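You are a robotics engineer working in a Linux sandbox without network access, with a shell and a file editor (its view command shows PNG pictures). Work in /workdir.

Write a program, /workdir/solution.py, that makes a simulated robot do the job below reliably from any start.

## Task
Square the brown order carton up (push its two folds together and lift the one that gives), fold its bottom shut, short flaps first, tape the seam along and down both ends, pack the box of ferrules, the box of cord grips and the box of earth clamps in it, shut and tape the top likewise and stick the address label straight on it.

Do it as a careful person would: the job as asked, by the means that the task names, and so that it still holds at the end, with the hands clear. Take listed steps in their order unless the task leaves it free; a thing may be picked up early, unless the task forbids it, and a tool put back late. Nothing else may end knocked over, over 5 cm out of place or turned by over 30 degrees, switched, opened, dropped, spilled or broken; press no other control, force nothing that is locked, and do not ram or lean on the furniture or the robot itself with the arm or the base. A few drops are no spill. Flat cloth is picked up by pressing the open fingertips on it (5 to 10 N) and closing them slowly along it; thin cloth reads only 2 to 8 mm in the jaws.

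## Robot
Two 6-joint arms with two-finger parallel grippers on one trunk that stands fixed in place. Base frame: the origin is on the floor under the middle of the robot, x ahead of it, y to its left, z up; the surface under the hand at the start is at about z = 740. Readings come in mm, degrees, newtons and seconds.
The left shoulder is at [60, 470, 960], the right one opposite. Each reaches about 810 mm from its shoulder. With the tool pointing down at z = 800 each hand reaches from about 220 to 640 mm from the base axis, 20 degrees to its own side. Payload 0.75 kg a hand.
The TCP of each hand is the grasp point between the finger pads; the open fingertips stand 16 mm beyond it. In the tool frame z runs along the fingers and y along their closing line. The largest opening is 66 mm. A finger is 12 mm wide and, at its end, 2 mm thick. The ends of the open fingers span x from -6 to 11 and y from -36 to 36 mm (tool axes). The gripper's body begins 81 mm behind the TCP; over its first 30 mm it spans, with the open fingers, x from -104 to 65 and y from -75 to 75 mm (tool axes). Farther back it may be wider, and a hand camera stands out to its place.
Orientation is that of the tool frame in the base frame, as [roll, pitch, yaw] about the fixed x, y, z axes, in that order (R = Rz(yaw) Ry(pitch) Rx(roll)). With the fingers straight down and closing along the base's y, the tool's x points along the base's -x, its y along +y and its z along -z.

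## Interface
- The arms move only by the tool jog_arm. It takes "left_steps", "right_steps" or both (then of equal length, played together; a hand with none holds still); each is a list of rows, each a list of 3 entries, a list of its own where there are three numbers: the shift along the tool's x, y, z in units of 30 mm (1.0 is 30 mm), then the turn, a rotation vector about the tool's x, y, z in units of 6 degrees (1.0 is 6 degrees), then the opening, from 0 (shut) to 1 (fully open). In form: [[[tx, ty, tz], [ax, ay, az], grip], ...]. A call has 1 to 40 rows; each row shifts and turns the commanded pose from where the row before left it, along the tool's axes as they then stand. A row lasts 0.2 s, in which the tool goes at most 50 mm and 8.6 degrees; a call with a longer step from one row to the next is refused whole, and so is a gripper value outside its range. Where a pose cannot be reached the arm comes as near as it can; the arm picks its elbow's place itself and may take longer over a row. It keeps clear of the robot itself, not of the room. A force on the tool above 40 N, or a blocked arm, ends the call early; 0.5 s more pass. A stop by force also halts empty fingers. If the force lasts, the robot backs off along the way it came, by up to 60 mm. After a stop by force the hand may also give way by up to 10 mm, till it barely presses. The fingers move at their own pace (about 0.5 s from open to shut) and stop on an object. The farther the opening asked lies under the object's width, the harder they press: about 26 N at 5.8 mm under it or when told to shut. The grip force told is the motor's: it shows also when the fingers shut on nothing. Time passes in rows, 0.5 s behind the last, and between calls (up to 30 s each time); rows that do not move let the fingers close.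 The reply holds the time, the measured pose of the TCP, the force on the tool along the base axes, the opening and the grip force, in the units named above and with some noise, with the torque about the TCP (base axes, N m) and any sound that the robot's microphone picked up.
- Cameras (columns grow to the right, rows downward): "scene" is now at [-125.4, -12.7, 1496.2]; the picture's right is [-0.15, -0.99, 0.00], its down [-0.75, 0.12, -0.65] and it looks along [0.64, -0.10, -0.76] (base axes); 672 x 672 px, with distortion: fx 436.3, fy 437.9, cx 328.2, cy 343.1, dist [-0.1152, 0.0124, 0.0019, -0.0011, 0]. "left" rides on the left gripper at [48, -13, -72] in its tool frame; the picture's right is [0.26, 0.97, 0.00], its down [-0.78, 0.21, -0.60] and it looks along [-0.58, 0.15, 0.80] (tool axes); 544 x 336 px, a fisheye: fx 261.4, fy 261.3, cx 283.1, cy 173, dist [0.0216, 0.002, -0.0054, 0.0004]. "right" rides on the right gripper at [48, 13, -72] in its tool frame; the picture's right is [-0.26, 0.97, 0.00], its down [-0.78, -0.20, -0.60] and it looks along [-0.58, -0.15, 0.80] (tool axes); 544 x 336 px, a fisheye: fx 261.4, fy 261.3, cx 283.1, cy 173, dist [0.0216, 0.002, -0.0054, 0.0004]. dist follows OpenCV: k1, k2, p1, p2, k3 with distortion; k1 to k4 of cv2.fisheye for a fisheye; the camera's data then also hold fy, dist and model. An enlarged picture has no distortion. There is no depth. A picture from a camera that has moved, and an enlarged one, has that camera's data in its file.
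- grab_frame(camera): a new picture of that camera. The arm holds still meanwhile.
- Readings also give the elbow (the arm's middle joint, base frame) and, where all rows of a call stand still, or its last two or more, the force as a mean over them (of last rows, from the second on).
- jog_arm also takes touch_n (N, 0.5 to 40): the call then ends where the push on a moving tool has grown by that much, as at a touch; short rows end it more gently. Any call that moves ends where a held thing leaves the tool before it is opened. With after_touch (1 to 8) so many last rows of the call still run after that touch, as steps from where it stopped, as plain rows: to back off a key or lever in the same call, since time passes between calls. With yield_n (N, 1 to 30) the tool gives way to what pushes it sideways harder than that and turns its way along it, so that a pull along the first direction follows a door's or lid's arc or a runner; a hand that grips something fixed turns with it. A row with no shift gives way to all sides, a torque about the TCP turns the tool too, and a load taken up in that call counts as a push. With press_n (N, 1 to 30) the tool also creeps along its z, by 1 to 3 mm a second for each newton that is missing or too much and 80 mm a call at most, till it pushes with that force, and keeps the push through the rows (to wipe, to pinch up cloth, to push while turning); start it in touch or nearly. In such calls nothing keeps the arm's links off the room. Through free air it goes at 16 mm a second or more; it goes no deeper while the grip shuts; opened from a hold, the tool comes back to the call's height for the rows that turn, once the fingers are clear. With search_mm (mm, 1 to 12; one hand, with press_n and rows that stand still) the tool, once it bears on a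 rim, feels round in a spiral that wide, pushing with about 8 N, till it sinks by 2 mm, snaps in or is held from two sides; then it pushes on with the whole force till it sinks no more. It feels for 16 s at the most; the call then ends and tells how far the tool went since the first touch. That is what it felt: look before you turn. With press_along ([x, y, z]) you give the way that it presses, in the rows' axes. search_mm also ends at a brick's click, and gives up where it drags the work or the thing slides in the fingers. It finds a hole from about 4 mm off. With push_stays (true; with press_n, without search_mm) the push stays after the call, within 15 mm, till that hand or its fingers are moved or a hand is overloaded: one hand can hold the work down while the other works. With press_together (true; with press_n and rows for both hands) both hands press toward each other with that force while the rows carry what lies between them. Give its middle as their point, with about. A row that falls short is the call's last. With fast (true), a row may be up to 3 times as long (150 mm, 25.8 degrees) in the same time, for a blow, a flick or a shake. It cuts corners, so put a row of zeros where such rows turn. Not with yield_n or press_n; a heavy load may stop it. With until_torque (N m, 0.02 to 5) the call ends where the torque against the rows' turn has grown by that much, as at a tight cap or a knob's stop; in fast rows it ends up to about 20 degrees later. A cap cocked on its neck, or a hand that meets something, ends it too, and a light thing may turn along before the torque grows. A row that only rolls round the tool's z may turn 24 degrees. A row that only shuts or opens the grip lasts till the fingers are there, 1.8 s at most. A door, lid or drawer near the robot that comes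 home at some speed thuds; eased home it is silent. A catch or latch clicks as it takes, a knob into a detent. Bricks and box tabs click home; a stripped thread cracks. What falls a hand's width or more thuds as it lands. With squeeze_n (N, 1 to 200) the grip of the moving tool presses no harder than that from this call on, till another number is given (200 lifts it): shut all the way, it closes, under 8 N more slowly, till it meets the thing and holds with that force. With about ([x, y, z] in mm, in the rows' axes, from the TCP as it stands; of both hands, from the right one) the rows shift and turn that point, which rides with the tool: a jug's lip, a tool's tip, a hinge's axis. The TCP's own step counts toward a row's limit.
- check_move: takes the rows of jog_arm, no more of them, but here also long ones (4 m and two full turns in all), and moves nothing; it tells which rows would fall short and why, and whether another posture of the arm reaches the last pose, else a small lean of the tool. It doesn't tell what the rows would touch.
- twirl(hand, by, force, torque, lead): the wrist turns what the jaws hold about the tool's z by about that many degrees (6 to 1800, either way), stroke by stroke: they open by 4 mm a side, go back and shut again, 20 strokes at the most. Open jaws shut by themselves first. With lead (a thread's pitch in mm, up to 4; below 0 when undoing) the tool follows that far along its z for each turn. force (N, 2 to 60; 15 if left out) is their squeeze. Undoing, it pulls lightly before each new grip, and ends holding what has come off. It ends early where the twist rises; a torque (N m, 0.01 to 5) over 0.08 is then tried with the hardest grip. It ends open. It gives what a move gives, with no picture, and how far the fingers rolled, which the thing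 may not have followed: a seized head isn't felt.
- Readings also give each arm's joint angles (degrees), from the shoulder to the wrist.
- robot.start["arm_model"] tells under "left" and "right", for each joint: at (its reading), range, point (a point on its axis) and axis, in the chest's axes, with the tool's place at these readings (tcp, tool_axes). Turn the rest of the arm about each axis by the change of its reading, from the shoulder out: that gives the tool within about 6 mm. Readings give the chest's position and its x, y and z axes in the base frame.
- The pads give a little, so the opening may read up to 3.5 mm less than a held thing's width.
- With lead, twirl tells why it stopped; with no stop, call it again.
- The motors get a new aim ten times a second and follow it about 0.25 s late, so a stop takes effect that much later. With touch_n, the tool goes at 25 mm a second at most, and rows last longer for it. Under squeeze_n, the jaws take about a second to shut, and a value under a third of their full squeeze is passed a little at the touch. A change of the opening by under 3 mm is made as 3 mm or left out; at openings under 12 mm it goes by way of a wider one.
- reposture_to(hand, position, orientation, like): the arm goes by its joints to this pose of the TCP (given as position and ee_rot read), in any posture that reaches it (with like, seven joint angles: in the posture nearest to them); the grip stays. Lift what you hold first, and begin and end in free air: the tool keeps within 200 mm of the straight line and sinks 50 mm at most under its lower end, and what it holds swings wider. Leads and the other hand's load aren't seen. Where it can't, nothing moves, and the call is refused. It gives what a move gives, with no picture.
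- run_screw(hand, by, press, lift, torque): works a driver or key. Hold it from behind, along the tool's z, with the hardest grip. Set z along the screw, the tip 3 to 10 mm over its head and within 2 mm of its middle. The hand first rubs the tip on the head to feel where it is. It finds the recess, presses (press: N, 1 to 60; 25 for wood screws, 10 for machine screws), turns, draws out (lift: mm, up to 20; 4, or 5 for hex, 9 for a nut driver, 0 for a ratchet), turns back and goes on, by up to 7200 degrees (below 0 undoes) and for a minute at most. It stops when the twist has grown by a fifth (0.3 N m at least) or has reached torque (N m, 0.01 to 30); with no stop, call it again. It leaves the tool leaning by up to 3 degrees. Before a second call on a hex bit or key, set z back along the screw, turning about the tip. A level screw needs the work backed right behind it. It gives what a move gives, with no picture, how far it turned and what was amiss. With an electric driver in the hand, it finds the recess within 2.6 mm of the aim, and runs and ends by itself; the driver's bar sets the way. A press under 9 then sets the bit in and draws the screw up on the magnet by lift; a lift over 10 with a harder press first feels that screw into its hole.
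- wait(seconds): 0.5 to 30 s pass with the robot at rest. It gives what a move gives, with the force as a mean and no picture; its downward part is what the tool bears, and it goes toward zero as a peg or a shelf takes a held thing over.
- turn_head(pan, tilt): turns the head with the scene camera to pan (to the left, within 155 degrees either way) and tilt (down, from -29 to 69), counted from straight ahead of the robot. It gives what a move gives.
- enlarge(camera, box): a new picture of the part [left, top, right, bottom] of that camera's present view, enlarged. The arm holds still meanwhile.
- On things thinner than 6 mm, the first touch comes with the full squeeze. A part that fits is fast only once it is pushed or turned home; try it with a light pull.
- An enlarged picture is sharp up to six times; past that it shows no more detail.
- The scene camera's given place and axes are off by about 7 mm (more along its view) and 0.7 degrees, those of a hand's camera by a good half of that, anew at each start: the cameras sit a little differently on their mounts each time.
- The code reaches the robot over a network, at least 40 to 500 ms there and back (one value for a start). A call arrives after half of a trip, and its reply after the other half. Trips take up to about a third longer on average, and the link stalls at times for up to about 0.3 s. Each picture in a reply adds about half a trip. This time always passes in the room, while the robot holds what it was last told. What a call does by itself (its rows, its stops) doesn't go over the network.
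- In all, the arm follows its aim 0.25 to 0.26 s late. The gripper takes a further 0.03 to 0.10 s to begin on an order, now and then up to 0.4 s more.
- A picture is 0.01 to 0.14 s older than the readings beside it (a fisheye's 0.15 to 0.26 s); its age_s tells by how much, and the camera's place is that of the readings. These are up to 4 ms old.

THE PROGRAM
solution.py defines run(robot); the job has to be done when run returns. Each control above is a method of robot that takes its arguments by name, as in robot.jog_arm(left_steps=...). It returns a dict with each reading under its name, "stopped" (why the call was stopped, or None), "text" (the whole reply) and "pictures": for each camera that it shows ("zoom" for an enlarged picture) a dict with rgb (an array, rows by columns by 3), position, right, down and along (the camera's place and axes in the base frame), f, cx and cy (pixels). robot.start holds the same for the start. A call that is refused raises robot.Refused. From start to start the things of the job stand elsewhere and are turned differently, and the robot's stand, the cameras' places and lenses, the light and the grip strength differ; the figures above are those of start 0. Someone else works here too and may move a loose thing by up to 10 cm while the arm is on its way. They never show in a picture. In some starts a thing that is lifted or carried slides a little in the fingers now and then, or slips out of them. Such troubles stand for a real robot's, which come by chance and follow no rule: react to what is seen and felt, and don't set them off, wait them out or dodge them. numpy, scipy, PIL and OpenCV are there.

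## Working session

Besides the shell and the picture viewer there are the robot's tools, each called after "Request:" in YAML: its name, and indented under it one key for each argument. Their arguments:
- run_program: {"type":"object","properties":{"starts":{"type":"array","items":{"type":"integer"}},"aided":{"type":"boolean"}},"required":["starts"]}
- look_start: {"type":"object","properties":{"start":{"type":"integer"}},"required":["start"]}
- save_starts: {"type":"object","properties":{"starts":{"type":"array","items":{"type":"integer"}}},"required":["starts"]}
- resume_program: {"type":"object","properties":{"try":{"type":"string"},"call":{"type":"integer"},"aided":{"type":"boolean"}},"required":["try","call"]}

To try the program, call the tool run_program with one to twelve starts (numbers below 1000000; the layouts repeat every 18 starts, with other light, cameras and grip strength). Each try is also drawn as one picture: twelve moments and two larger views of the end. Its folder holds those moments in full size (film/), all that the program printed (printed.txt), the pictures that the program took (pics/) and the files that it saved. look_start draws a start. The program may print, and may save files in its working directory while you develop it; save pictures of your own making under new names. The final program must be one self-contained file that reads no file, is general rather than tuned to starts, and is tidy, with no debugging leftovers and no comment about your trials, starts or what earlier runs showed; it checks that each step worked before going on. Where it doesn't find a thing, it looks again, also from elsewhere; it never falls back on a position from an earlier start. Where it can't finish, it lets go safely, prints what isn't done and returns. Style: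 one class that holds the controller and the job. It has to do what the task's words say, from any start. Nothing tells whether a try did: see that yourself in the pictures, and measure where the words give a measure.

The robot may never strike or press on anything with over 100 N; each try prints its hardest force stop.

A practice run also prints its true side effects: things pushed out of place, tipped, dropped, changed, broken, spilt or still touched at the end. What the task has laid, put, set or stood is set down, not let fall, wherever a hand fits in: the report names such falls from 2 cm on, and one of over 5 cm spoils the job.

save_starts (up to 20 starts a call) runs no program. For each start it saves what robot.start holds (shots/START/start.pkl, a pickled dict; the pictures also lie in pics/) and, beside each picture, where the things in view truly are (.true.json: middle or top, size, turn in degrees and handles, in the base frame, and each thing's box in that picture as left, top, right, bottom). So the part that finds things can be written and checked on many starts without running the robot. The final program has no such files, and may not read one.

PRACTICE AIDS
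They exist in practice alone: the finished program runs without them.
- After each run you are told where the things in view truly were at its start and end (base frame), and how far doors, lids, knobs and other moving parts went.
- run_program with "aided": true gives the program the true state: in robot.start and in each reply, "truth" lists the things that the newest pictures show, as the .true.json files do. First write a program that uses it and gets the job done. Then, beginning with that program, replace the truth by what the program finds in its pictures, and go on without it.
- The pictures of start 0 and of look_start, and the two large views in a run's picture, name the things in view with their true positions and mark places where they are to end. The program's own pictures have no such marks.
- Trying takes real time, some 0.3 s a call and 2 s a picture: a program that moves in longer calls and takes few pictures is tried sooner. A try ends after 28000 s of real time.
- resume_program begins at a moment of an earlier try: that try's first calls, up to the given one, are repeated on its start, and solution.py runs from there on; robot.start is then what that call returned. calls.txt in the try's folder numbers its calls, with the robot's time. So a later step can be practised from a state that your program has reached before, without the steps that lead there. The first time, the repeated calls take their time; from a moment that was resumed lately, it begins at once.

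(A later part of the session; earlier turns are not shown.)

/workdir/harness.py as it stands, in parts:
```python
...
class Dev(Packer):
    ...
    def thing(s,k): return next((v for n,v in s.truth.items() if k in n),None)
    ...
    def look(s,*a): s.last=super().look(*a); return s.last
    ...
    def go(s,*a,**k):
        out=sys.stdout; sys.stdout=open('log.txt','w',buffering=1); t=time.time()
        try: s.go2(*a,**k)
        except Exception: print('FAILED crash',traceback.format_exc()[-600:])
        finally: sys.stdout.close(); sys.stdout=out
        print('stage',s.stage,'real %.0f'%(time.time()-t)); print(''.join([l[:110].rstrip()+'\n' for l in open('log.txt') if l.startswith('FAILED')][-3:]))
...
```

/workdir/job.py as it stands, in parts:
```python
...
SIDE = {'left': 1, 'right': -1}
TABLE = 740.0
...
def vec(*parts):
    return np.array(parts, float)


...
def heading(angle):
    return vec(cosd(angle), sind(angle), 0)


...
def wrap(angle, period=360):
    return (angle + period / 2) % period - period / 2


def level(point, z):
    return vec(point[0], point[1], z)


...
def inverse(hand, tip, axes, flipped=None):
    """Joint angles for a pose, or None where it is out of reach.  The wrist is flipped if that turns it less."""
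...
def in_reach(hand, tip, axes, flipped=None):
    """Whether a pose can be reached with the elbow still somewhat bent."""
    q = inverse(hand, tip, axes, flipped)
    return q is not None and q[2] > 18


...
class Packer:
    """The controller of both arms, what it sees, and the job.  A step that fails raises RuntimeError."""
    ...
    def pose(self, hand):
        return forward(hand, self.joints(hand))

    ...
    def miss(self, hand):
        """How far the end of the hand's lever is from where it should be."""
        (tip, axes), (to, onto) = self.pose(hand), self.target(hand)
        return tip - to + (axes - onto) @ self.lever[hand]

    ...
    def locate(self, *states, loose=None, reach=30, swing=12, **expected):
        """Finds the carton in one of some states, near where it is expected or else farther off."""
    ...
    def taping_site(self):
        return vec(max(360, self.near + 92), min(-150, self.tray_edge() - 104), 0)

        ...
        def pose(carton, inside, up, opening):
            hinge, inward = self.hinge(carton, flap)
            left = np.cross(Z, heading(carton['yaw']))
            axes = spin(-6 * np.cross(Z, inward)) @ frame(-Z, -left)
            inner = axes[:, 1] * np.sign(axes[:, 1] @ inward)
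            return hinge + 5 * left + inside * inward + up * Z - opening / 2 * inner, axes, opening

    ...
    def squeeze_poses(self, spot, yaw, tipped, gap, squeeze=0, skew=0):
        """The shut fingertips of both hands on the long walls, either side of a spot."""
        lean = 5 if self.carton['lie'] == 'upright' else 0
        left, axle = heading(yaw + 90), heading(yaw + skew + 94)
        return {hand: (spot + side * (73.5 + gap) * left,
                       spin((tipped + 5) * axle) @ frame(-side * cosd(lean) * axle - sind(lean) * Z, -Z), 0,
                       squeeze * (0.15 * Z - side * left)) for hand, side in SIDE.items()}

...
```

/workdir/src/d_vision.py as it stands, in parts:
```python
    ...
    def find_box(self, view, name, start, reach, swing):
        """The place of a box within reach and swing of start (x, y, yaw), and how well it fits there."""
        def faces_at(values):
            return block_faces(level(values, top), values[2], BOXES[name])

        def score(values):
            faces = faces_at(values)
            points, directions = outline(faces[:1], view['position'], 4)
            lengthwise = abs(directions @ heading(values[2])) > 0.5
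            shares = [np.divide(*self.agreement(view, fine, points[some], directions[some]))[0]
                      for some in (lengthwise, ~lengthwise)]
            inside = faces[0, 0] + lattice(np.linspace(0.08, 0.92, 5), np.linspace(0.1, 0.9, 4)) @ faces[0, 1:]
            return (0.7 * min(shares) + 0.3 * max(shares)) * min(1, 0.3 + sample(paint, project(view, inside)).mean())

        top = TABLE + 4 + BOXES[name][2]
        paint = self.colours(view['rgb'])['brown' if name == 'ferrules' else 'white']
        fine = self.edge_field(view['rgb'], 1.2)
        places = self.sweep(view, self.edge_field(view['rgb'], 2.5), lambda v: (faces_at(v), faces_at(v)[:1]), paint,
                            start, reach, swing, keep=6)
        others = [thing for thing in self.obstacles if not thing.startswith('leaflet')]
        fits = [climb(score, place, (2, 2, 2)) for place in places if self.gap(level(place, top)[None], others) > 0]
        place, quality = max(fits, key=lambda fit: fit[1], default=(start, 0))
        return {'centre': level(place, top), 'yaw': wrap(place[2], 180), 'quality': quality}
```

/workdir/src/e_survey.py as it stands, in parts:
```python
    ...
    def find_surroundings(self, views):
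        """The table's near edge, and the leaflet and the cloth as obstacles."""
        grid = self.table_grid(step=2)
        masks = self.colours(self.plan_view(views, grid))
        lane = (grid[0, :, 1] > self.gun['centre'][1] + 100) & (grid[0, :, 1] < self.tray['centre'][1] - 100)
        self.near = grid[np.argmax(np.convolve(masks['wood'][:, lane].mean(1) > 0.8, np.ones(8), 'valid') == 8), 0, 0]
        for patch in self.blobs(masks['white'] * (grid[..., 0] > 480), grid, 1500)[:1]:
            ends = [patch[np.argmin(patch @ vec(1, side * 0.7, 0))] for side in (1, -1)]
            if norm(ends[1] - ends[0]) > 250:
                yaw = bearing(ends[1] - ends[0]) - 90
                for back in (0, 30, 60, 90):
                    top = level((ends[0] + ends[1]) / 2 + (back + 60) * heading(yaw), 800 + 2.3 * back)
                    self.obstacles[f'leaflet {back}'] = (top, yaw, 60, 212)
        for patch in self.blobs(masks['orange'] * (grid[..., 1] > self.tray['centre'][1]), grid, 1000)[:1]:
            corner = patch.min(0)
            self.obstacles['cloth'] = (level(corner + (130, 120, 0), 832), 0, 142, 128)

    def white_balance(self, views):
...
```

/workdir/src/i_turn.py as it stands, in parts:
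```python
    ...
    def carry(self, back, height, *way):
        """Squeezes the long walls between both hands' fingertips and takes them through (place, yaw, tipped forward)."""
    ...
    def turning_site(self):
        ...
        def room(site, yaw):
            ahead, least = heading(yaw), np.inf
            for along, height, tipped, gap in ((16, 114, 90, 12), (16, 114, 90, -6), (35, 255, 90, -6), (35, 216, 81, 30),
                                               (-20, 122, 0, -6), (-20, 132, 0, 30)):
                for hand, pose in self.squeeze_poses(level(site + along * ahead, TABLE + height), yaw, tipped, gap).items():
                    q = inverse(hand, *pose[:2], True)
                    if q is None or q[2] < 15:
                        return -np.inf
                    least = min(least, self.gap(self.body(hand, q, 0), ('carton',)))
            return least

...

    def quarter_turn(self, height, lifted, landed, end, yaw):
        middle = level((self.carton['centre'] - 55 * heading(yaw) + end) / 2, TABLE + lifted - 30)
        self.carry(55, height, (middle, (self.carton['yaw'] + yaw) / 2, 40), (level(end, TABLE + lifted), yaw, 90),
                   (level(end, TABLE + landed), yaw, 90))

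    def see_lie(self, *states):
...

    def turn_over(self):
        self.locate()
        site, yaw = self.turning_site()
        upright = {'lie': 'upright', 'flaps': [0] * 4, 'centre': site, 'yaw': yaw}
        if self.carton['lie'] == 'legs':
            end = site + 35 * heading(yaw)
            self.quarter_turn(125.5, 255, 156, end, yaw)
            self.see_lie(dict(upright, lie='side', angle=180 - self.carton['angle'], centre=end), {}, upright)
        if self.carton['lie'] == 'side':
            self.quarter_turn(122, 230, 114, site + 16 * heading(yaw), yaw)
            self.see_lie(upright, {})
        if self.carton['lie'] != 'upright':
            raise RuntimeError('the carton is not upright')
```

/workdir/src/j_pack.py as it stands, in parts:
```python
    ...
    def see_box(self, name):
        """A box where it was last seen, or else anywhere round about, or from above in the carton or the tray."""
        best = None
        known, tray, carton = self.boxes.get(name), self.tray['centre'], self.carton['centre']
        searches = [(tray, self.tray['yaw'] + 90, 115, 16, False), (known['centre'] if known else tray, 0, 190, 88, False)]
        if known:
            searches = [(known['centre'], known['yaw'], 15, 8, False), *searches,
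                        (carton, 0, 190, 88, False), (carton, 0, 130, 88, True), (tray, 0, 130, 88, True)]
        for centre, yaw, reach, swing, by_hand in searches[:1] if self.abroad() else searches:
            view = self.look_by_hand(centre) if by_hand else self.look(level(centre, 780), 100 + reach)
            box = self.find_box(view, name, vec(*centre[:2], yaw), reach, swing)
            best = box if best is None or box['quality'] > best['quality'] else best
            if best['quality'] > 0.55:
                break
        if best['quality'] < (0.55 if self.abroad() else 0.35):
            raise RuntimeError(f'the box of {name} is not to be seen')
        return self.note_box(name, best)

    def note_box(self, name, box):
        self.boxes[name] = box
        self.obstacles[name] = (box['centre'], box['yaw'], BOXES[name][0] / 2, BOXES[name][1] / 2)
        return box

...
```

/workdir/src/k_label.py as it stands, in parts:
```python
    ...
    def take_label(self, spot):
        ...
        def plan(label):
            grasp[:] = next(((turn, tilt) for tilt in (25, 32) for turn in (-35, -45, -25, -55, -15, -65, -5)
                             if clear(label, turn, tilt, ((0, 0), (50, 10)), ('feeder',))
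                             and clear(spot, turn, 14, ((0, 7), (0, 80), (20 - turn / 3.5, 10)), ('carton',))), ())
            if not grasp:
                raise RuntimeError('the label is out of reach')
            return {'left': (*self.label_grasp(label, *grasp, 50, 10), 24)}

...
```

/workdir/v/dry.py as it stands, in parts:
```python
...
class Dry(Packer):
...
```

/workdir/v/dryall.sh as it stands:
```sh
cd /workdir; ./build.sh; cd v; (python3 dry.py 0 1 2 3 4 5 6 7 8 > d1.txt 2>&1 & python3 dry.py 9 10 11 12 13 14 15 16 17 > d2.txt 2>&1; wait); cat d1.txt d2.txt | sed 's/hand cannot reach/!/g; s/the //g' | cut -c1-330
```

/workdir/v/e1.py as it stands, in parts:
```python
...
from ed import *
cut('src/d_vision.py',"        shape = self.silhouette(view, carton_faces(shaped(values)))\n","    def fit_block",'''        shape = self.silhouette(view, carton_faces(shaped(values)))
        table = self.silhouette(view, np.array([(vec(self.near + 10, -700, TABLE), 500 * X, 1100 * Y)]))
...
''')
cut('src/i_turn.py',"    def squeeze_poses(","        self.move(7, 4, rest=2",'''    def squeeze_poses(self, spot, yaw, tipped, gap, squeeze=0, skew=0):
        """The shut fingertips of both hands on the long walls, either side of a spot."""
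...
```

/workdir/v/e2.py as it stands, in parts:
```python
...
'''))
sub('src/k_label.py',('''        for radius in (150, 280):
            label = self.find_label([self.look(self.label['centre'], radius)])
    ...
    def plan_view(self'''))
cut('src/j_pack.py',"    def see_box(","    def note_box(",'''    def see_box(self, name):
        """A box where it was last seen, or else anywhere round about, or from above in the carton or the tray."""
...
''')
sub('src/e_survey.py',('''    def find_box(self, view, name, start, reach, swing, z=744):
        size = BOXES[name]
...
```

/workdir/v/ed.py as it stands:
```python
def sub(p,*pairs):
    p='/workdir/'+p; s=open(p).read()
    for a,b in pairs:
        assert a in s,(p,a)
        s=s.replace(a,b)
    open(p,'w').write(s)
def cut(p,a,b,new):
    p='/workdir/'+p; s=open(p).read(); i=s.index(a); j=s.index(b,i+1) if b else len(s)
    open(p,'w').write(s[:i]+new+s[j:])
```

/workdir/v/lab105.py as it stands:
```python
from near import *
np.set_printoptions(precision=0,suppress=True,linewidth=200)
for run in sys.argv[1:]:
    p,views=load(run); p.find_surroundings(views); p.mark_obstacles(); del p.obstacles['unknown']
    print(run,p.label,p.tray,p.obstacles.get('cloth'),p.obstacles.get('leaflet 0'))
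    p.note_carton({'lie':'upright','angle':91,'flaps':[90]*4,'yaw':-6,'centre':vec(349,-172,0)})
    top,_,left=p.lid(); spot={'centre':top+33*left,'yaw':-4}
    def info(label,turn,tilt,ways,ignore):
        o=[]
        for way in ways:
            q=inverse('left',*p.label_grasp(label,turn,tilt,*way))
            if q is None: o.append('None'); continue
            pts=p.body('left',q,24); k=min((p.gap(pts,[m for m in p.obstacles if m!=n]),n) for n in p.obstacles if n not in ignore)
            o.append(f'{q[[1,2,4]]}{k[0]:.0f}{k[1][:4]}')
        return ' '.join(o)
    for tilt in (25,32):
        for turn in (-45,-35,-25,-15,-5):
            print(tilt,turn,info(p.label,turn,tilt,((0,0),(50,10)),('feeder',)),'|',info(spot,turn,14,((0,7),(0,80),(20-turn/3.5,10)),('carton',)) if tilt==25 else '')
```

View /workdir/v/m.png

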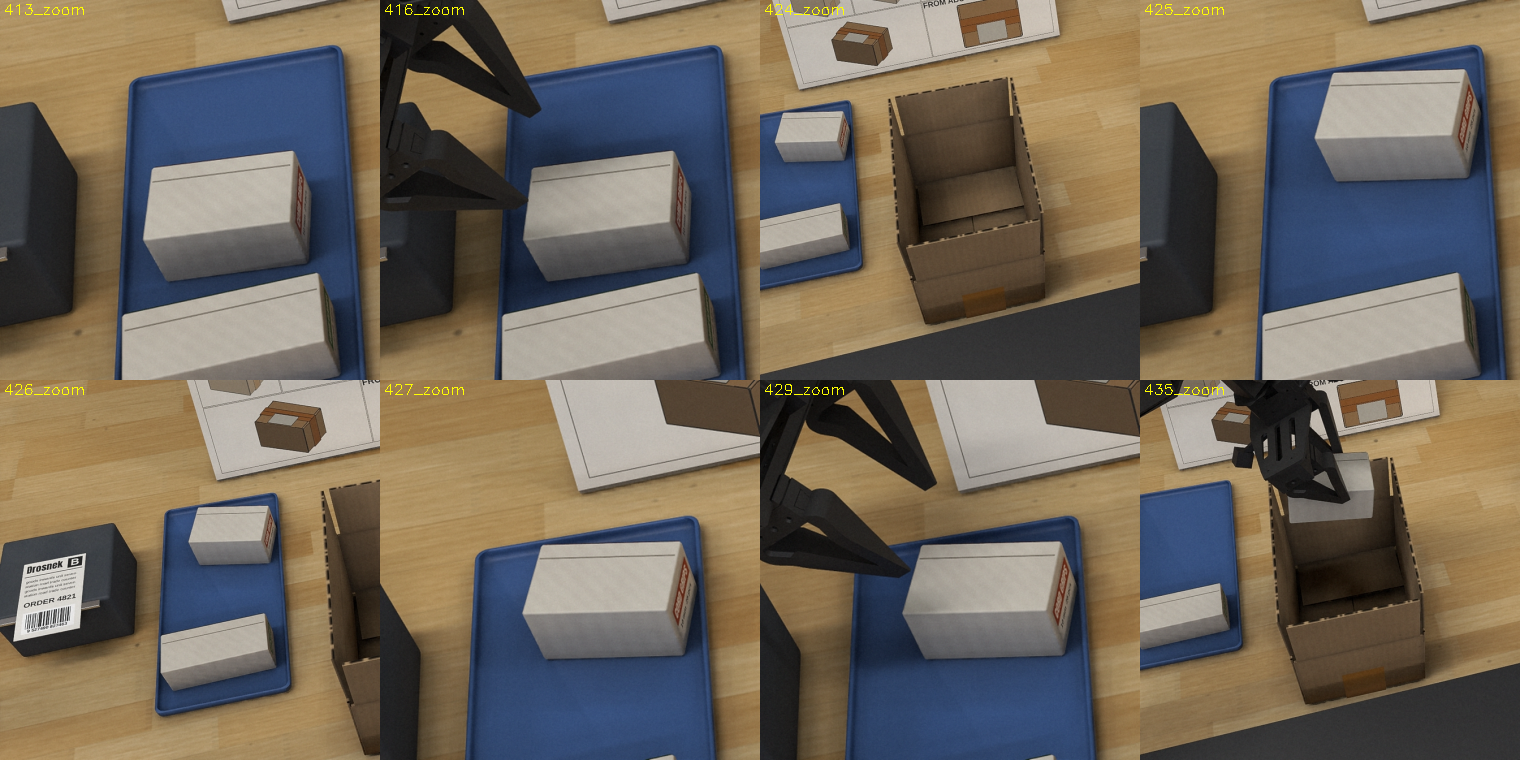

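```bash
cd /workdir; cat > /tmp/e3.py <<'EOF'
import sys; sys.path.insert(0,'/workdir/v')
from ed import *
sub('src/d_vision.py',("'yaw': wrap(place[2], 180), 'quality'","'yaw': place[2], 'quality'"))
sub('src/j_pack.py',("""        return self.note_box(name, best)
""","""        if known:
            best['yaw'] = known['yaw'] + wrap(best['yaw'] - known['yaw'], 180)
        return self.note_box(name, best)
"""))
sub('src/e_survey.py',("""            corner = patch.min(0)
            self.obstacles['cloth'] = (level(corner + (130, 120, 0), 832), 0, 142, 128)
""","""            self.obstacles['rim of the cloth'] = (level(patch.min(0) + (130, 120, 0), 800), 0, 142, 128)
            self.obstacles['heap of the cloth'] = (level(patch.min(0) + (150, 148, 0), 832), 0, 122, 100)
"""))
EOF
python3 /tmp/e3.py; ./build.sh; cd v; sed -i "s/if 'cloth' in s.obstacles: s.obstacles\['cloth'\]=.*/if 'cloth' in s.obstacles: c=s.obstacles.pop('cloth')[0]; s.obstacles['rim']=(level(c,800),0,142,128); s.obstacles['heap']=(level(c+(20,28,0),832),0,122,100)/" dry.py; python3 lab105.py 107_start105 | cut -c1-130; cat > skew.py <<'EOF'
from dry import *
for n in range(18):
    d=Dry(n); d.carton.update(lie='legs'); site=d.taping_site(); o=[]
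    for dy in (0,-30):
      for yaw in (-10,-4):
        spot=level(site+dy*Y-55*heading(yaw),TABLE+125.5)
        for skew in np.linspace(0,5-yaw,6):
            if all(in_reach(h,*p[:2],True) for h,p in d.squeeze_poses(spot,yaw,0,-6,0,skew).items()): break
        o.append(round(skew))
    q=inverse('left',*d.squeeze_poses(level(site-55*heading(-10),865.5),-10,0,0)['left'][:2],True)
    print(n,site[:2],o,q)
EOF
python3 skew.py
```

```text
107_start105 {'centre': array([539., 247., 815.]), 'yaw': -10.954063415527344} {'centre': array([354., 125., 748.]), 'yaw': 88.032
25 -45 [ 33. 122. -51.]6rim  [ 29. 130.  55.]14rim  | [ 43.  95. -40.]34plat [ 34.  95. -34.]71plat [ 39. 103. -44.]22plat
25 -35 [ 31. 127. -48.]6rim  [ 26. 136. -52.]19rim  | [ 46.  89. -45.]30plat [37. 89. 42.]64plat [ 43.  96. -49.]7plat
25 -25 [ 30. 131. -47.]11rim  [ 25. 141. -52.]28rim  | [50. 81. 53.]20plat [41. 81. 51.]60plat [47. 86. 55.]-3plat
25 -15 [ 30. 132. -47.]21rim  [ 24. 143. -52.]37rim  | [55. 69. 61.]14plat [47. 70. 61.]59plat [53. 73. 63.]-9plat
25 -5 [ 30. 131. -47.]31rim  [ 25. 142. -52.]46rim  | [62. 54. 71.]12plat [54. 55. 72.]58plat [61. 57. 73.]-9plat
32 -45 [ 30. 121.  42.]14rim  [ 25. 128.  46.]15rim  | 
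32 -35 [ 28. 126. -38.]14rim  [ 22. 135. -42.]20rim  | 
32 -25 [ 26. 129. -35.]16rim  [ 20. 139. -39.]28rim  | 
32 -15 [ 26. 130. -34.]24rim  [ 20. 141. -39.]37rim  | 
32 -5 [ 26. 129. -35.]32rim  [ 20. 140. -39.]46rim  | 
0 [ 360. -159.] [0, 0, 0, 0] [ 50.  48.  97. -52. -67.  32.]
1 [ 360. -150.] [0, 0, 0, 0] [ 49.  48.  99. -52. -68.  31.]
2 [ 360. -150.] [0, 0, 0, 0] [ 49.  48.  99. -52. -68.  31.]
3 [ 360. -150.] [0, 0, 0, 0] [ 49.  48.  99. -52. -68.  31.]
4 [ 392. -160.] [0, 0, 0, 0] [ 47.  51.  91. -56. -66.  36.]
5 [ 360. -150.] [0, 0, 0, 0] [ 49.  48.  99. -52. -68.  31.]
6 [ 360. -150.] [0, 0, 0, 0] [ 49.  48.  99. -52. -68.  31.]
7 [ 360. -150.] [0, 0, 0, 0] [ 49.  48.  99. -52. -68.  31.]
8 [ 360. -150.] [0, 0, 0, 0] [ 49.  48.  99. -52. -68.  31.]
9 [ 360. -150.] [0, 0, 0, 0] [ 49.  48.  99. -52. -68.  31.]
10 [ 360. -150.] [0, 0, 0, 0] [ 49.  48.  99. -52. -68.  31.]
11 [ 360. -150.] [0, 0, 0, 0] [ 49.  48.  99. -52. -68.  31.]
12 [ 360. -150.] [0, 0, 0, 0] [ 49.  48.  99. -52. -68.  31.]
13 [ 360. -201.] [0, 0, 0, 0] [ 53.  52.  87. -51. -62.  35.]
14 [ 360. -150.] [0, 0, 0, 0] [ 49.  48.  99. -52. -68.  31.]
15 [ 360. -150.] [0, 0, 0, 0] [ 49.  48.  99. -52. -68.  31.]
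16 [ 360. -160.] [0, 0, 0, 0] [ 50.  49.  97. -52. -67.  32.]
17 [ 360. -150.] [0, 0, 0, 0] [ 49.  48.  99. -52. -68.  31.]
```

```bash
cd /workdir; sed -n '70,200p' harness.py | grep -n "def go" -A25; cat > solution.py <<'EOF'
import sys; sys.path.insert(0,'/workdir')
from harness import *
class D(Dev):
    def play(s,paths):
        st=[f.name for f in traceback.extract_stack()]
        if 'quarter_turn' in st and st[-3]=='carry' and s.carton['lie']=='legs':
            n=max(map(len,paths.values()))
            for i in range(0,n,6):
                if not Packer.play(s,{h:p[i:i+6] for h,p in paths.items()}): return False
                s.look(vec(380,-200,850),220); a,b=s.thing('left wall'),s.thing('right wall')
                v=vec(*b['centre'])-vec(*a['centre']) if a and b else None
                if v is not None and v[0]<0 and s.thing('left wall')['centre'][0]>s.thing('right wall')['centre'][0] and abs(v[2])<20: v=-v
                print('>>',i,n,None if v is None else (round(float(np.degrees(np.arctan2(-v[2],v[0]))),1)),' '.join(f"{h[0]} {s.pose(h)[0]} m{s.miss(h)} Fy{s.now[h+'_contact_force'][1]:.0f}" for h in SIDE),
                      'roll',round(float(np.degrees(np.arccos(-s.pose('right')[1][2,0])))))
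            return True
        return super().play(paths)
def run(robot):
    import io,contextlib
    D(robot).go(tries=2,upto=7)
EOF
```

```text
36:    def go(s,*a,**k):
37-        out=sys.stdout; sys.stdout=open('log.txt','w',buffering=1); t=time.time()
38-        try: s.go2(*a,**k)
39-        except Exception: print('FAILED crash',traceback.format_exc()[-600:])
40-        finally: sys.stdout.close(); sys.stdout=out
41-        print('stage',s.stage,'real %.0f'%(time.time()-t)); print(''.join([l[:110].rstrip()+'\n' for l in open('log.txt') if l.startswith('FAILED')][-3:]))
42:    def go2(s,upto=99,tries=2,stages=None):
43-        if 'gun' in s.obstacles: del s.obstacles['gun']; s.mark_obstacles(); s.trim={h:np.zeros(6) for h in SIDE}
44-        for i,(name,f) in enumerate((stages or s.steps())[:upto+1]):
45-            if i<s.stage: continue
46-            for k in range(tries):
47-                if not any(s.holding.values()) and s.attempt(f): break
48-                [s.tell(h) for h in SIDE]; s.let_go()
49-            else: return False
50-            s.stage=i+1; s.keep(name)
51-        return True
```

Request:
run_program:
  starts: [94,112]
  aided: true

```text
start 94: the program ran to its end; ended at 893 s after 427 calls; force stops 0; side effects: none; picture: runs/109_start94/film.png
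truly, at the start (base frame, mm): box of ferrules middle [399.0, 15.0, 765.0], turned -87.0 degrees; brown order carton inside top [464.0, -185.0, 813.0], turned -88.0 degrees; box of cord grips middle [491.0, 15.0, 766.0], turned -94.0 degrees; box of earth clamps middle [583.0, 15.0, 764.0], turned -88.0 degrees; address label middle [609.0, 163.0, 815.0], turned -86.0 degrees; brown order carton left bottom flap middle [425.0, -156.0, 748.0], turned to 0.0 degrees (shut 90.0, open 0.0); brown order carton front bottom flap middle [422.0, -186.0, 742.0], turned to 0.0 degrees (shut 90.0, open 0.0); order tray middle [491.0, 15.0, 745.0], turned -90.0 degrees; brown order carton back bottom flap middle [426.0, -326.0, 751.0], turned to 0.0 degrees (shut 90.0, open 0.0); brown order carton left wall middle [512.0, -153.0, 748.0], turned to 2.0 degrees (shut 90.0, open 0.0); label feeder middle [642.0, 166.0, 777.0], turned -86.0 degrees; brown order carton back wall middle [517.0, -323.0, 751.0], turned to 178.0 degrees (shut 90.0, open 0.0); brown order carton left top flap middle [600.0, -151.0, 748.0], turned to 0.0 degrees (shut 90.0, open 0.0); brown order carton front top flap middle [604.0, -181.0, 742.0], turned to 0.0 degrees (shut 90.0, open 0.0)
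truly, at the end (base frame, mm): brown order carton middle [372.0, -319.0, 798.0], turned 178.0 degrees; box of ferrules middle [399.0, 15.0, 765.0], turned -87.0 degrees; brown order carton inside top [374.0, -247.0, 748.0], turned 178.0 degrees; box of cord grips middle [491.0, 15.0, 766.0], turned -94.0 degrees; box of earth clamps middle [583.0, 15.0, 764.0], turned -88.0 degrees; address label middle [609.0, 163.0, 815.0], turned -86.0 degrees; brown order carton front top flap middle [372.0, -319.0, 889.0], turned to 0.3 degrees (shut 90.0, open 0.0); brown order carton right top flap middle [269.0, -244.0, 885.0], turned to 0.0 degrees (shut 90.0, open 0.0); brown order carton left top flap middle [473.0, -250.0, 885.0], turned to 0.0 degrees (shut 90.0, open 0.0); brown order carton back top flap middle [370.0, -176.0, 889.0], turned to 1.0 degrees (shut 90.0, open 0.0); brown order carton right wall middle [269.0, -244.0, 798.0], turned to 87.2 degrees (shut 90.0, open 0.0); brown order carton front bottom flap middle [373.0, -283.0, 742.0], turned to 89.8 degrees (shut 90.0, open 0.0); brown order carton left wall middle [473.0, -250.0, 798.0], turned to 87.2 degrees (shut 90.0, open 0.0); brown order carton right bottom flap middle [305.0, -244.0, 746.0], turned to 90.5 degrees (shut 90.0, open 0.0); brown order carton back wall middle [370.0, -175.0, 797.0], turned to 92.8 degrees (shut 90.0, open 0.0); brown order carton left bottom flap middle [437.0, -251.0, 746.0], turned to 90.9 degrees (shut 90.0, open 0.0)
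truly, parts that move: brown order carton left bottom flap turns from 90 (shut) to 0 (open) degrees: 0 at the start, 0 to 159.5 on the way, 90.9 at the end; brown order carton front bottom flap turns from 90 (shut) to 0 (open) degrees: 0 at the start, 0 to 90.4 on the way, 89.8 at the end; brown order carton back bottom flap turns from 90 (shut) to 0 (open) degrees: 0 at the start, -10.3 to 90.8 on the way, 90.2 at the end; brown order carton left wall turns from 90 (shut) to 0 (open) degrees: 2 at the start, 2 to 135.1 on the way, 87.2 at the end; brown order carton back wall turns from 90 (shut) to 0 (open) degrees: 178 at the start, 45 to 178 on the way, 92.8 at the end; brown order carton left top flap turns from 90 (shut) to 0 (open) degrees: 0 at the start, 0 to 0 on the way, 0 at the end; brown order carton front top flap turns from 90 (shut) to 0 (open) degrees: 0 at the start, -0.3 to 9 on the way, 0.3 at the end; brown order carton right bottom flap turns from 90 (shut) to 0 (open) degrees: -0 at the start, -0 to 164.3 on the way, 90.5 at the end
stage 8 real 1612

start 112: the program ran to its end; ended at 821 s after 378 calls; force stops 0; side effects: none; picture: runs/109_start112/film.png
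truly, at the start (base frame, mm): box of ferrules middle [399.0, 15.0, 765.0], turned -87.0 degrees; brown order carton inside top [464.0, -185.0, 813.0], turned -88.0 degrees; box of cord grips middle [491.0, 15.0, 766.0], turned -94.0 degrees; box of earth clamps middle [583.0, 15.0, 764.0], turned -88.0 degrees; address label middle [609.0, 163.0, 815.0], turned -86.0 degrees; order tray middle [491.0, 15.0, 745.0], turned -90.0 degrees; brown order carton back bottom flap middle [426.0, -326.0, 751.0], turned to 0.0 degrees (shut 90.0, open 0.0); brown order carton front bottom flap middle [422.0, -186.0, 742.0], turned to 0.0 degrees (shut 90.0, open 0.0); brown order carton left bottom flap middle [425.0, -156.0, 748.0], turned to 0.0 degrees (shut 90.0, open 0.0); brown order carton back wall middle [517.0, -323.0, 751.0], turned to 178.0 degrees (shut 90.0, open 0.0); brown order carton left wall middle [512.0, -153.0, 748.0], turned to 2.0 degrees (shut 90.0, open 0.0); label feeder middle [642.0, 166.0, 777.0], turned -86.0 degrees; brown order carton back top flap middle [608.0, -321.0, 751.0], turned to 0.0 degrees (shut 90.0, open 0.0); brown order carton left top flap middle [600.0, -151.0, 748.0], turned to 0.0 degrees (shut 90.0, open 0.0); brown order carton front top flap middle [604.0, -181.0, 742.0], turned to 0.0 degrees (shut 90.0, open 0.0)
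truly, at the end (base frame, mm): brown order carton middle [374.0, -320.0, 798.0], turned 179.0 degrees; box of ferrules middle [399.0, 15.0, 765.0], turned -87.0 degrees; brown order carton inside top [375.0, -249.0, 748.0], turned 179.0 degrees; box of cord grips middle [491.0, 15.0, 766.0], turned -94.0 degrees; box of earth clamps middle [583.0, 15.0, 764.0], turned -88.0 degrees; address label middle [609.0, 163.0, 815.0], turned -86.0 degrees; brown order carton front top flap middle [374.0, -320.0, 889.0], turned to 0.6 degrees (shut 90.0, open 0.0); brown order carton right top flap middle [270.0, -248.0, 885.0], turned to 0.5 degrees (shut 90.0, open 0.0); brown order carton left top flap middle [474.0, -249.0, 885.0], turned to 0.0 degrees (shut 90.0, open 0.0); brown order carton back top flap middle [370.0, -178.0, 889.0], turned to 1.5 degrees (shut 90.0, open 0.0); brown order carton right wall middle [270.0, -248.0, 798.0], turned to 87.7 degrees (shut 90.0, open 0.0); brown order carton front bottom flap middle [374.0, -285.0, 742.0], turned to 89.8 degrees (shut 90.0, open 0.0); brown order carton left wall middle [474.0, -249.0, 798.0], turned to 87.7 degrees (shut 90.0, open 0.0); brown order carton right bottom flap middle [306.0, -247.0, 747.0], turned to 91.8 degrees (shut 90.0, open 0.0); brown order carton back wall middle [370.0, -177.0, 797.0], turned to 92.3 degrees (shut 90.0, open 0.0); brown order carton left bottom flap middle [438.0, -251.0, 747.0], turned to 91.7 degrees (shut 90.0, open 0.0)
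truly, parts that move: brown order carton back bottom flap turns from 90 (shut) to 0 (open) degrees: 0 at the start, -10.1 to 90.8 on the way, 90.2 at the end; brown order carton front bottom flap turns from 90 (shut) to 0 (open) degrees: 0 at the start, 0 to 90.5 on the way, 89.8 at the end; brown order carton left bottom flap turns from 90 (shut) to 0 (open) degrees: 0 at the start, 0 to 160.8 on the way, 91.7 at the end; brown order carton back wall turns from 90 (shut) to 0 (open) degrees: 178 at the start, 45 to 178 on the way, 92.3 at the end; brown order carton left wall turns from 90 (shut) to 0 (open) degrees: 2 at the start, 2 to 135.1 on the way, 87.7 at the end; brown order carton back top flap turns from 90 (shut) to 0 (open) degrees: 0 at the start, -0.6 to 3.8 on the way, 1.5 at the end; brown order carton left top flap turns from 90 (shut) to 0 (open) degrees: 0 at the start, 0 to 0 on the way, 0 at the end; brown order carton front top flap turns from 90 (shut) to 0 (open) degrees: 0 at the start, 0 to 6.7 on the way, 0.6 at the end
stage 8 real 1379
```

```bash
cd /workdir; cp job.py solution.py; for s in 94 112; do grep -h ">>\| side \|^   !" runs/109_start$s/log.txt | tail -24 | cut -c1-150; done
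```

```text
   ! #129 stopped in row 9 (right hand): the held thing left the tool
>> 0 4 -0.0 l [339.7 -70.2 865. ] m[ 0.7  1.  -0.5] Fy6 r [ 310.3 -236.4  864.6] m[ 0.2 -0.8 -0.9] Fy-2 roll 5
>> 0 5 -0.0 l [337.6 -83.7 868.1] m[ 0.6 -1.2  2.6] Fy14 r [ 316.8 -227.3  866. ] m[ 4.8 -3.   0.5] Fy-8 roll 5
>> 0 48 14.1 l [354.3 -98.8 902.3] m[4.  1.  3.7] Fy7 r [ 331.7 -242.9  898.6] m[ 2.3 -0.7 -0.1] Fy-6 roll 18
>> 6 48 32.4 l [ 365.  -117.2  934.7] m[ 1.5 -0.1  2.8] Fy7 r [ 349.4 -261.4  932.6] m[ 2.6 -1.4  0.7] Fy-6 roll 31
>> 12 48 55.0 l [ 377.4 -135.   968.9] m[ 0.7 -0.5  3.9] Fy6 r [ 366.4 -279.5  964.7] m[ 2.2 -1.6 -0.3] Fy-4 roll 45
>> 18 48 78.7 l [ 395.7 -154.3  982.6] m[0.9 0.  3.8] Fy15 r [ 390.3 -299.5  977.5] m[ 2.2 -1.5 -1.4] Fy-5 roll 68
>> 24 48 101.4 l [ 413.3 -173.9  996.5] m[0.3 0.2 3.8] Fy16 r [ 412.2 -319.3  991. ] m[ 0.2 -1.2 -1.7] Fy-4 roll 91
>> 30 48 104.8 l [ 415.9 -177.7  959.6] m[-0.1 -0.3 -2.4] Fy14 r [ 416.7 -323.2  960.6] m[ 0.7 -1.8 -1.4] Fy-6 roll 95
>> 36 48 104.5 l [ 415.5 -178.8  926.5] m[-0.5 -1.3  4.1] Fy15 r [ 418.  -324.6  921.5] m[ 2.  -3.2 -0.9] Fy-5 roll 95
>> 42 48 103.6 l [ 416.7 -180.7  911.8] m[ 0.7 -3.3 15.8] Fy16 r [ 419.7 -326.   898.3] m[ 3.7 -4.6  2.3] Fy-4 roll 95
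>> 0 4 90.0 l [ 417.5 -164.   898.4] m[ 1.5 -0.1  0.4] Fy-11 r [ 417.4 -336.4  897.9] m[ 1.4 -1.5 -0.1] Fy1 roll 95
>> 0 6 90.0 l [ 415.2 -147.6  955.3] m[-0.8 -1.6 -0.7] Fy-7 r [ 417.  -353.6  953. ] m[ 1.  -0.7 -3. ] Fy0 roll 86
   #409 side [ 403.6 -248.7] yaw 3.0 ang 93 [0 0 0 0] q0.51 f0 | err [ -5.4 143.3] nan z843 tilt 87 th 87.2 bB90 fB90 lB92 rB92
   #413 side [ 403.6 -248.7] yaw 3.0 ang 93 [0 0 0 0] q0.50 f0 | err [ -5.4 143.3] nan z843 tilt 87 th 87.2 bB90 fB90 lB92
   ! #127 stopped in row 10 (right hand): the held thing left the tool
>> 0 4 -0.0 l [342.9 -69.  864.8] m[ 0.9  1.  -0.7] Fy7 r [ 306.9 -233.4  864.2] m[ 0.4 -0.2 -1.3] Fy-2 roll 5
>> 0 5 -0.0 l [340.5 -82.1 866.6] m[ 1.  -0.9  1.1] Fy13 r [ 312.1 -223.9  866.1] m[ 3.1 -2.   0.6] Fy-8 roll 5
>> 0 48 14.0 l [356.2 -96.9 900.5] m[4.1 2.1 1.9] Fy7 r [ 326.4 -238.7  900.1] m[-0.2  1.9  1.4] Fy-5 roll 18
>> 6 48 32.8 l [ 368.4 -114.1  932.1] m[3.7 2.6 0.3] Fy6 r [ 343.6 -256.9  932.7] m[-0.6  2.3  0.9] Fy-5 roll 32
>> 12 48 72.5 l [ 377.8 -133.3  966.3] m[0.6 1.2 1.3] Fy6 r [ 363.  -276.8  965.1] m[1.2 0.9 0.1] Fy-4 roll 45
>> 18 48 95.3 l [ 399.6 -151.4  980. ] m[4.5 2.7 1.1] Fy14 r [ 387.3 -295.8  978.6] m[ 0.4  1.9 -0.2] Fy-5 roll 68
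>> 24 48 99.9 l [ 416.9 -170.9  995.3] m[3.8 2.8 2.6] Fy17 r [ 411.9 -316.4  992.5] m[ 0.1  1.2 -0.2] Fy-5 roll 91
>> 30 48 100.8 l [ 420.1 -174.8  965.1] m[4.1 2.2 3.1] Fy8 r [ 416.  -320.1  962.2] m[0.  0.9 0.2] Fy-7 roll 95
>> 36 48 100.5 l [ 418.8 -175.1  925. ] m[2.8 1.9 2.6] Fy15 r [ 414.9 -320.5  922.5] m[-1.1  0.5  0.1] Fy-6 roll 95
>> 42 48 97.9 l [ 418.6 -177.   908.7] m[ 2.6  0.  12.7] Fy14 r [ 416.7 -321.9  898.3] m[ 0.7 -0.9  2.3] Fy-6 roll 95
>> 0 4 90.3 l [ 418.4 -161.8  896.3] m[ 2.4  1.7 -1.7] Fy-11 r [ 415.7 -333.3  898.2] m[-0.3  1.2  0.2] Fy1 roll 95
>> 0 6 90.3 l [ 417.  -143.9  954.2] m[ 1.   1.6 -1.8] Fy-10 r [ 415.4 -351.   956.1] m[-0.6  1.5  0.1] Fy0 roll 86
   #359 side [ 410.6 -246.5] yaw 2.6 ang 93 [0 0 0 0] q0.49 f0 | err [ -5.4 142.5] nan z843 tilt 88 th 87.7 bB90 fB90 lB92 rB93
   #363 side [ 410.6 -246.4] yaw 2.8 ang 92 [0 0 0 0] q0.49 f0 | err [ -5.4 142.6] nan z843 tilt 88 th 87.7 bB90 fB90 lB92
```

```bash
cd /workdir; cat > /tmp/e4.py <<'EOF'
import sys; sys.path.insert(0,'/workdir/v')
from ed import *
sub('src/i_turn.py',
("""    def quarter_turn(self, height, lifted, landed, end, yaw):
        middle = level((self.carton['centre'] - 55 * heading(yaw) + end) / 2, TABLE + lifted - 30)
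        self.carry(55, height, (middle, (self.carton['yaw'] + yaw) / 2, 40), (level(end, TABLE + lifted), yaw, 90),
                   (level(end, TABLE + landed), yaw, 90))
""","""    def quarter_turn(self, height, end, yaw, *descent):
        \"\"\"Lifts the carton at its near end, tips it forward and brings it down through (height, tipped).\"\"\"
        middle = level((self.carton['centre'] - 55 * heading(yaw) + end) / 2, TABLE + descent[0][0] - 30)
        self.carry(55, height, (middle, (self.carton['yaw'] + yaw) / 2, 40),
                   *[(level(end, TABLE + up), yaw, tipped) for up, tipped in descent])
"""),
("""    def turn_over(self):
        self.locate()
""","""    def turn_over(self):
        \"\"\"Two quarter turns.  The carton may slip ahead in the first, so it is rolled back till its flaps touch the table.\"\"\"
        self.locate()
"""),
("self.quarter_turn(125.5, 255, 156, end, yaw)","self.quarter_turn(125.5, end, yaw, (255, 90), (172, 88), (172, 68), (156, 68))"),
("self.quarter_turn(122, 230, 114, site + 16 * heading(yaw), yaw)","self.quarter_turn(122, site + 16 * heading(yaw), yaw, (230, 90), (114, 90))"),
("(35, 216, 81, 30),","(35, 216, 61, 30),"))
sub('src/k_label.py',("(-35, -45, -25, -55, -15, -65, -5)","(-35, -45, -30, -25, -55, -15, -65, -5)"))
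EOF
python3 /tmp/e4.py; sh v/dryall.sh | grep -v '^(\|^None'
```

```text
0 1093s/12 7:site=(335, -246, 0, 2.2) 8:by=r 9:by=r 10:by=r 15:hide=14,turn=-35,tilt=25
1 992s/9 1:l:ferr=5 7:site=(349, -122, 0, 2.2) 8:by=l 9:by=l 10:by=l 15:hide=23,turn=-35,tilt=25
2 1004s/9 7:site=(349, -162, 0, 2.3) 8:by=l 9:by=l 10:by=l 15:hide=16,turn=-35,tilt=25
3 989s/10 1:l:ferr=6 7:site=(335, -172, 0, 2.4) 8:by=l 9:by=l 10:by=l 15:hide=14,turn=-35,tilt=25
4 1118s/10 1:l:ferr=5 7:site=(395, -248, 0, 1.5) 8:by=r 9:by=r 10:over=(418, 6, 784, 2, 0.2),by=r 15:hide=10,turn=-35,tilt=25
5 994s/9 7:site=(335, -119, 0, 2.2) 8:by=l 9:by=l 10:by=l 15:hide=17,turn=-35,tilt=25
6 1009s/9 1:l:eart=6 7:site=(335, -199, 0, 2.2) 8:over=(326, -30, 782, 7, 0.4),by=r 9:by=r 10:by=r 15:hide=16,turn=-35,tilt=25
7 1003s/9 1:l:ferr=6 7:site=(335, -222, 0, 2.2) 8:by=r 9:by=r 10:over=(340, 42, 784, 2, 0.4),by=r 15:hide=13,turn=-35,tilt=25
8 1004s/9 7:site=(335, -124, 0, 2.2) 8:by=l 9:by=l 10:by=l 15:hide=18,turn=-35,tilt=25
9 1011s/9 7:site=(335, -172, 0, 2.2) 8:by=l 9:by=l 10:by=l 15:hide=15,turn=-35,tilt=25
10 1028s/10 7:site=(335, -235, 0, 2.2) 8:by=r 9:by=r 10:over=(344, 42, 784, -89, 0.3),by=r 15:hide=16,turn=-35,tilt=25
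11 1006s/9 7:site=(335, -72, 0, 1.9) 8:by=l 9:by=l 10:by=l 15:hide=20,turn=-35,tilt=25
12 1008s/10 7:site=(335, -223, 0, 2.4) 8:by=r 9:by=r 10:over=(366, 42, 784, 2, 0.4),by=r 15:hide=5,turn=-35,tilt=25
13 1105s/10 1:r:roll=-1 4:r:plat=-1 6:r:plat=-1 7:site=(335, -272, -3, 1.7),l:cord=6 8:by=r 9:by=r 10:by=r 12:r:plat=-1 14:r:plat=-1 15:hide=20,turn=-45,tilt=25
14 1002s/9 7:site=(335, -117, 0, 2.2) 8:by=l 9:by=l 10:by=l 15:hide=25,turn=-45,tilt=25
15 1068s/12 7:site=(335, -235, 0, 2.2) 8:by=r 9:over=(322, -102, 785, 84, 2.9),by=r 10:over=(358, 54, 784, 90, 0.4),by=r 15:hide=19,turn=-35,tilt=25
16 1086s/10 7:site=(335, -248, 0, 2.2) 8:by=r 9:by=r 10:by=r 15:hide=7,turn=-35,tilt=25
17 991s/9 1:l:ferr=6 7:site=(353, -103, 0, 2.2) 8:by=l 9:by=l 10:by=l 15:hide=16,turn=-35,tilt=25
```

```bash
cd /workdir; cp job.py solution.py; rm -rf src_bak110; cp -r src src_bak110; python3 -c "import solution; print('ok')"; cd v; (nohup python3 jit.py 5,6,7,8 > j1.txt 2>&1 &)
```

```text
ok
```

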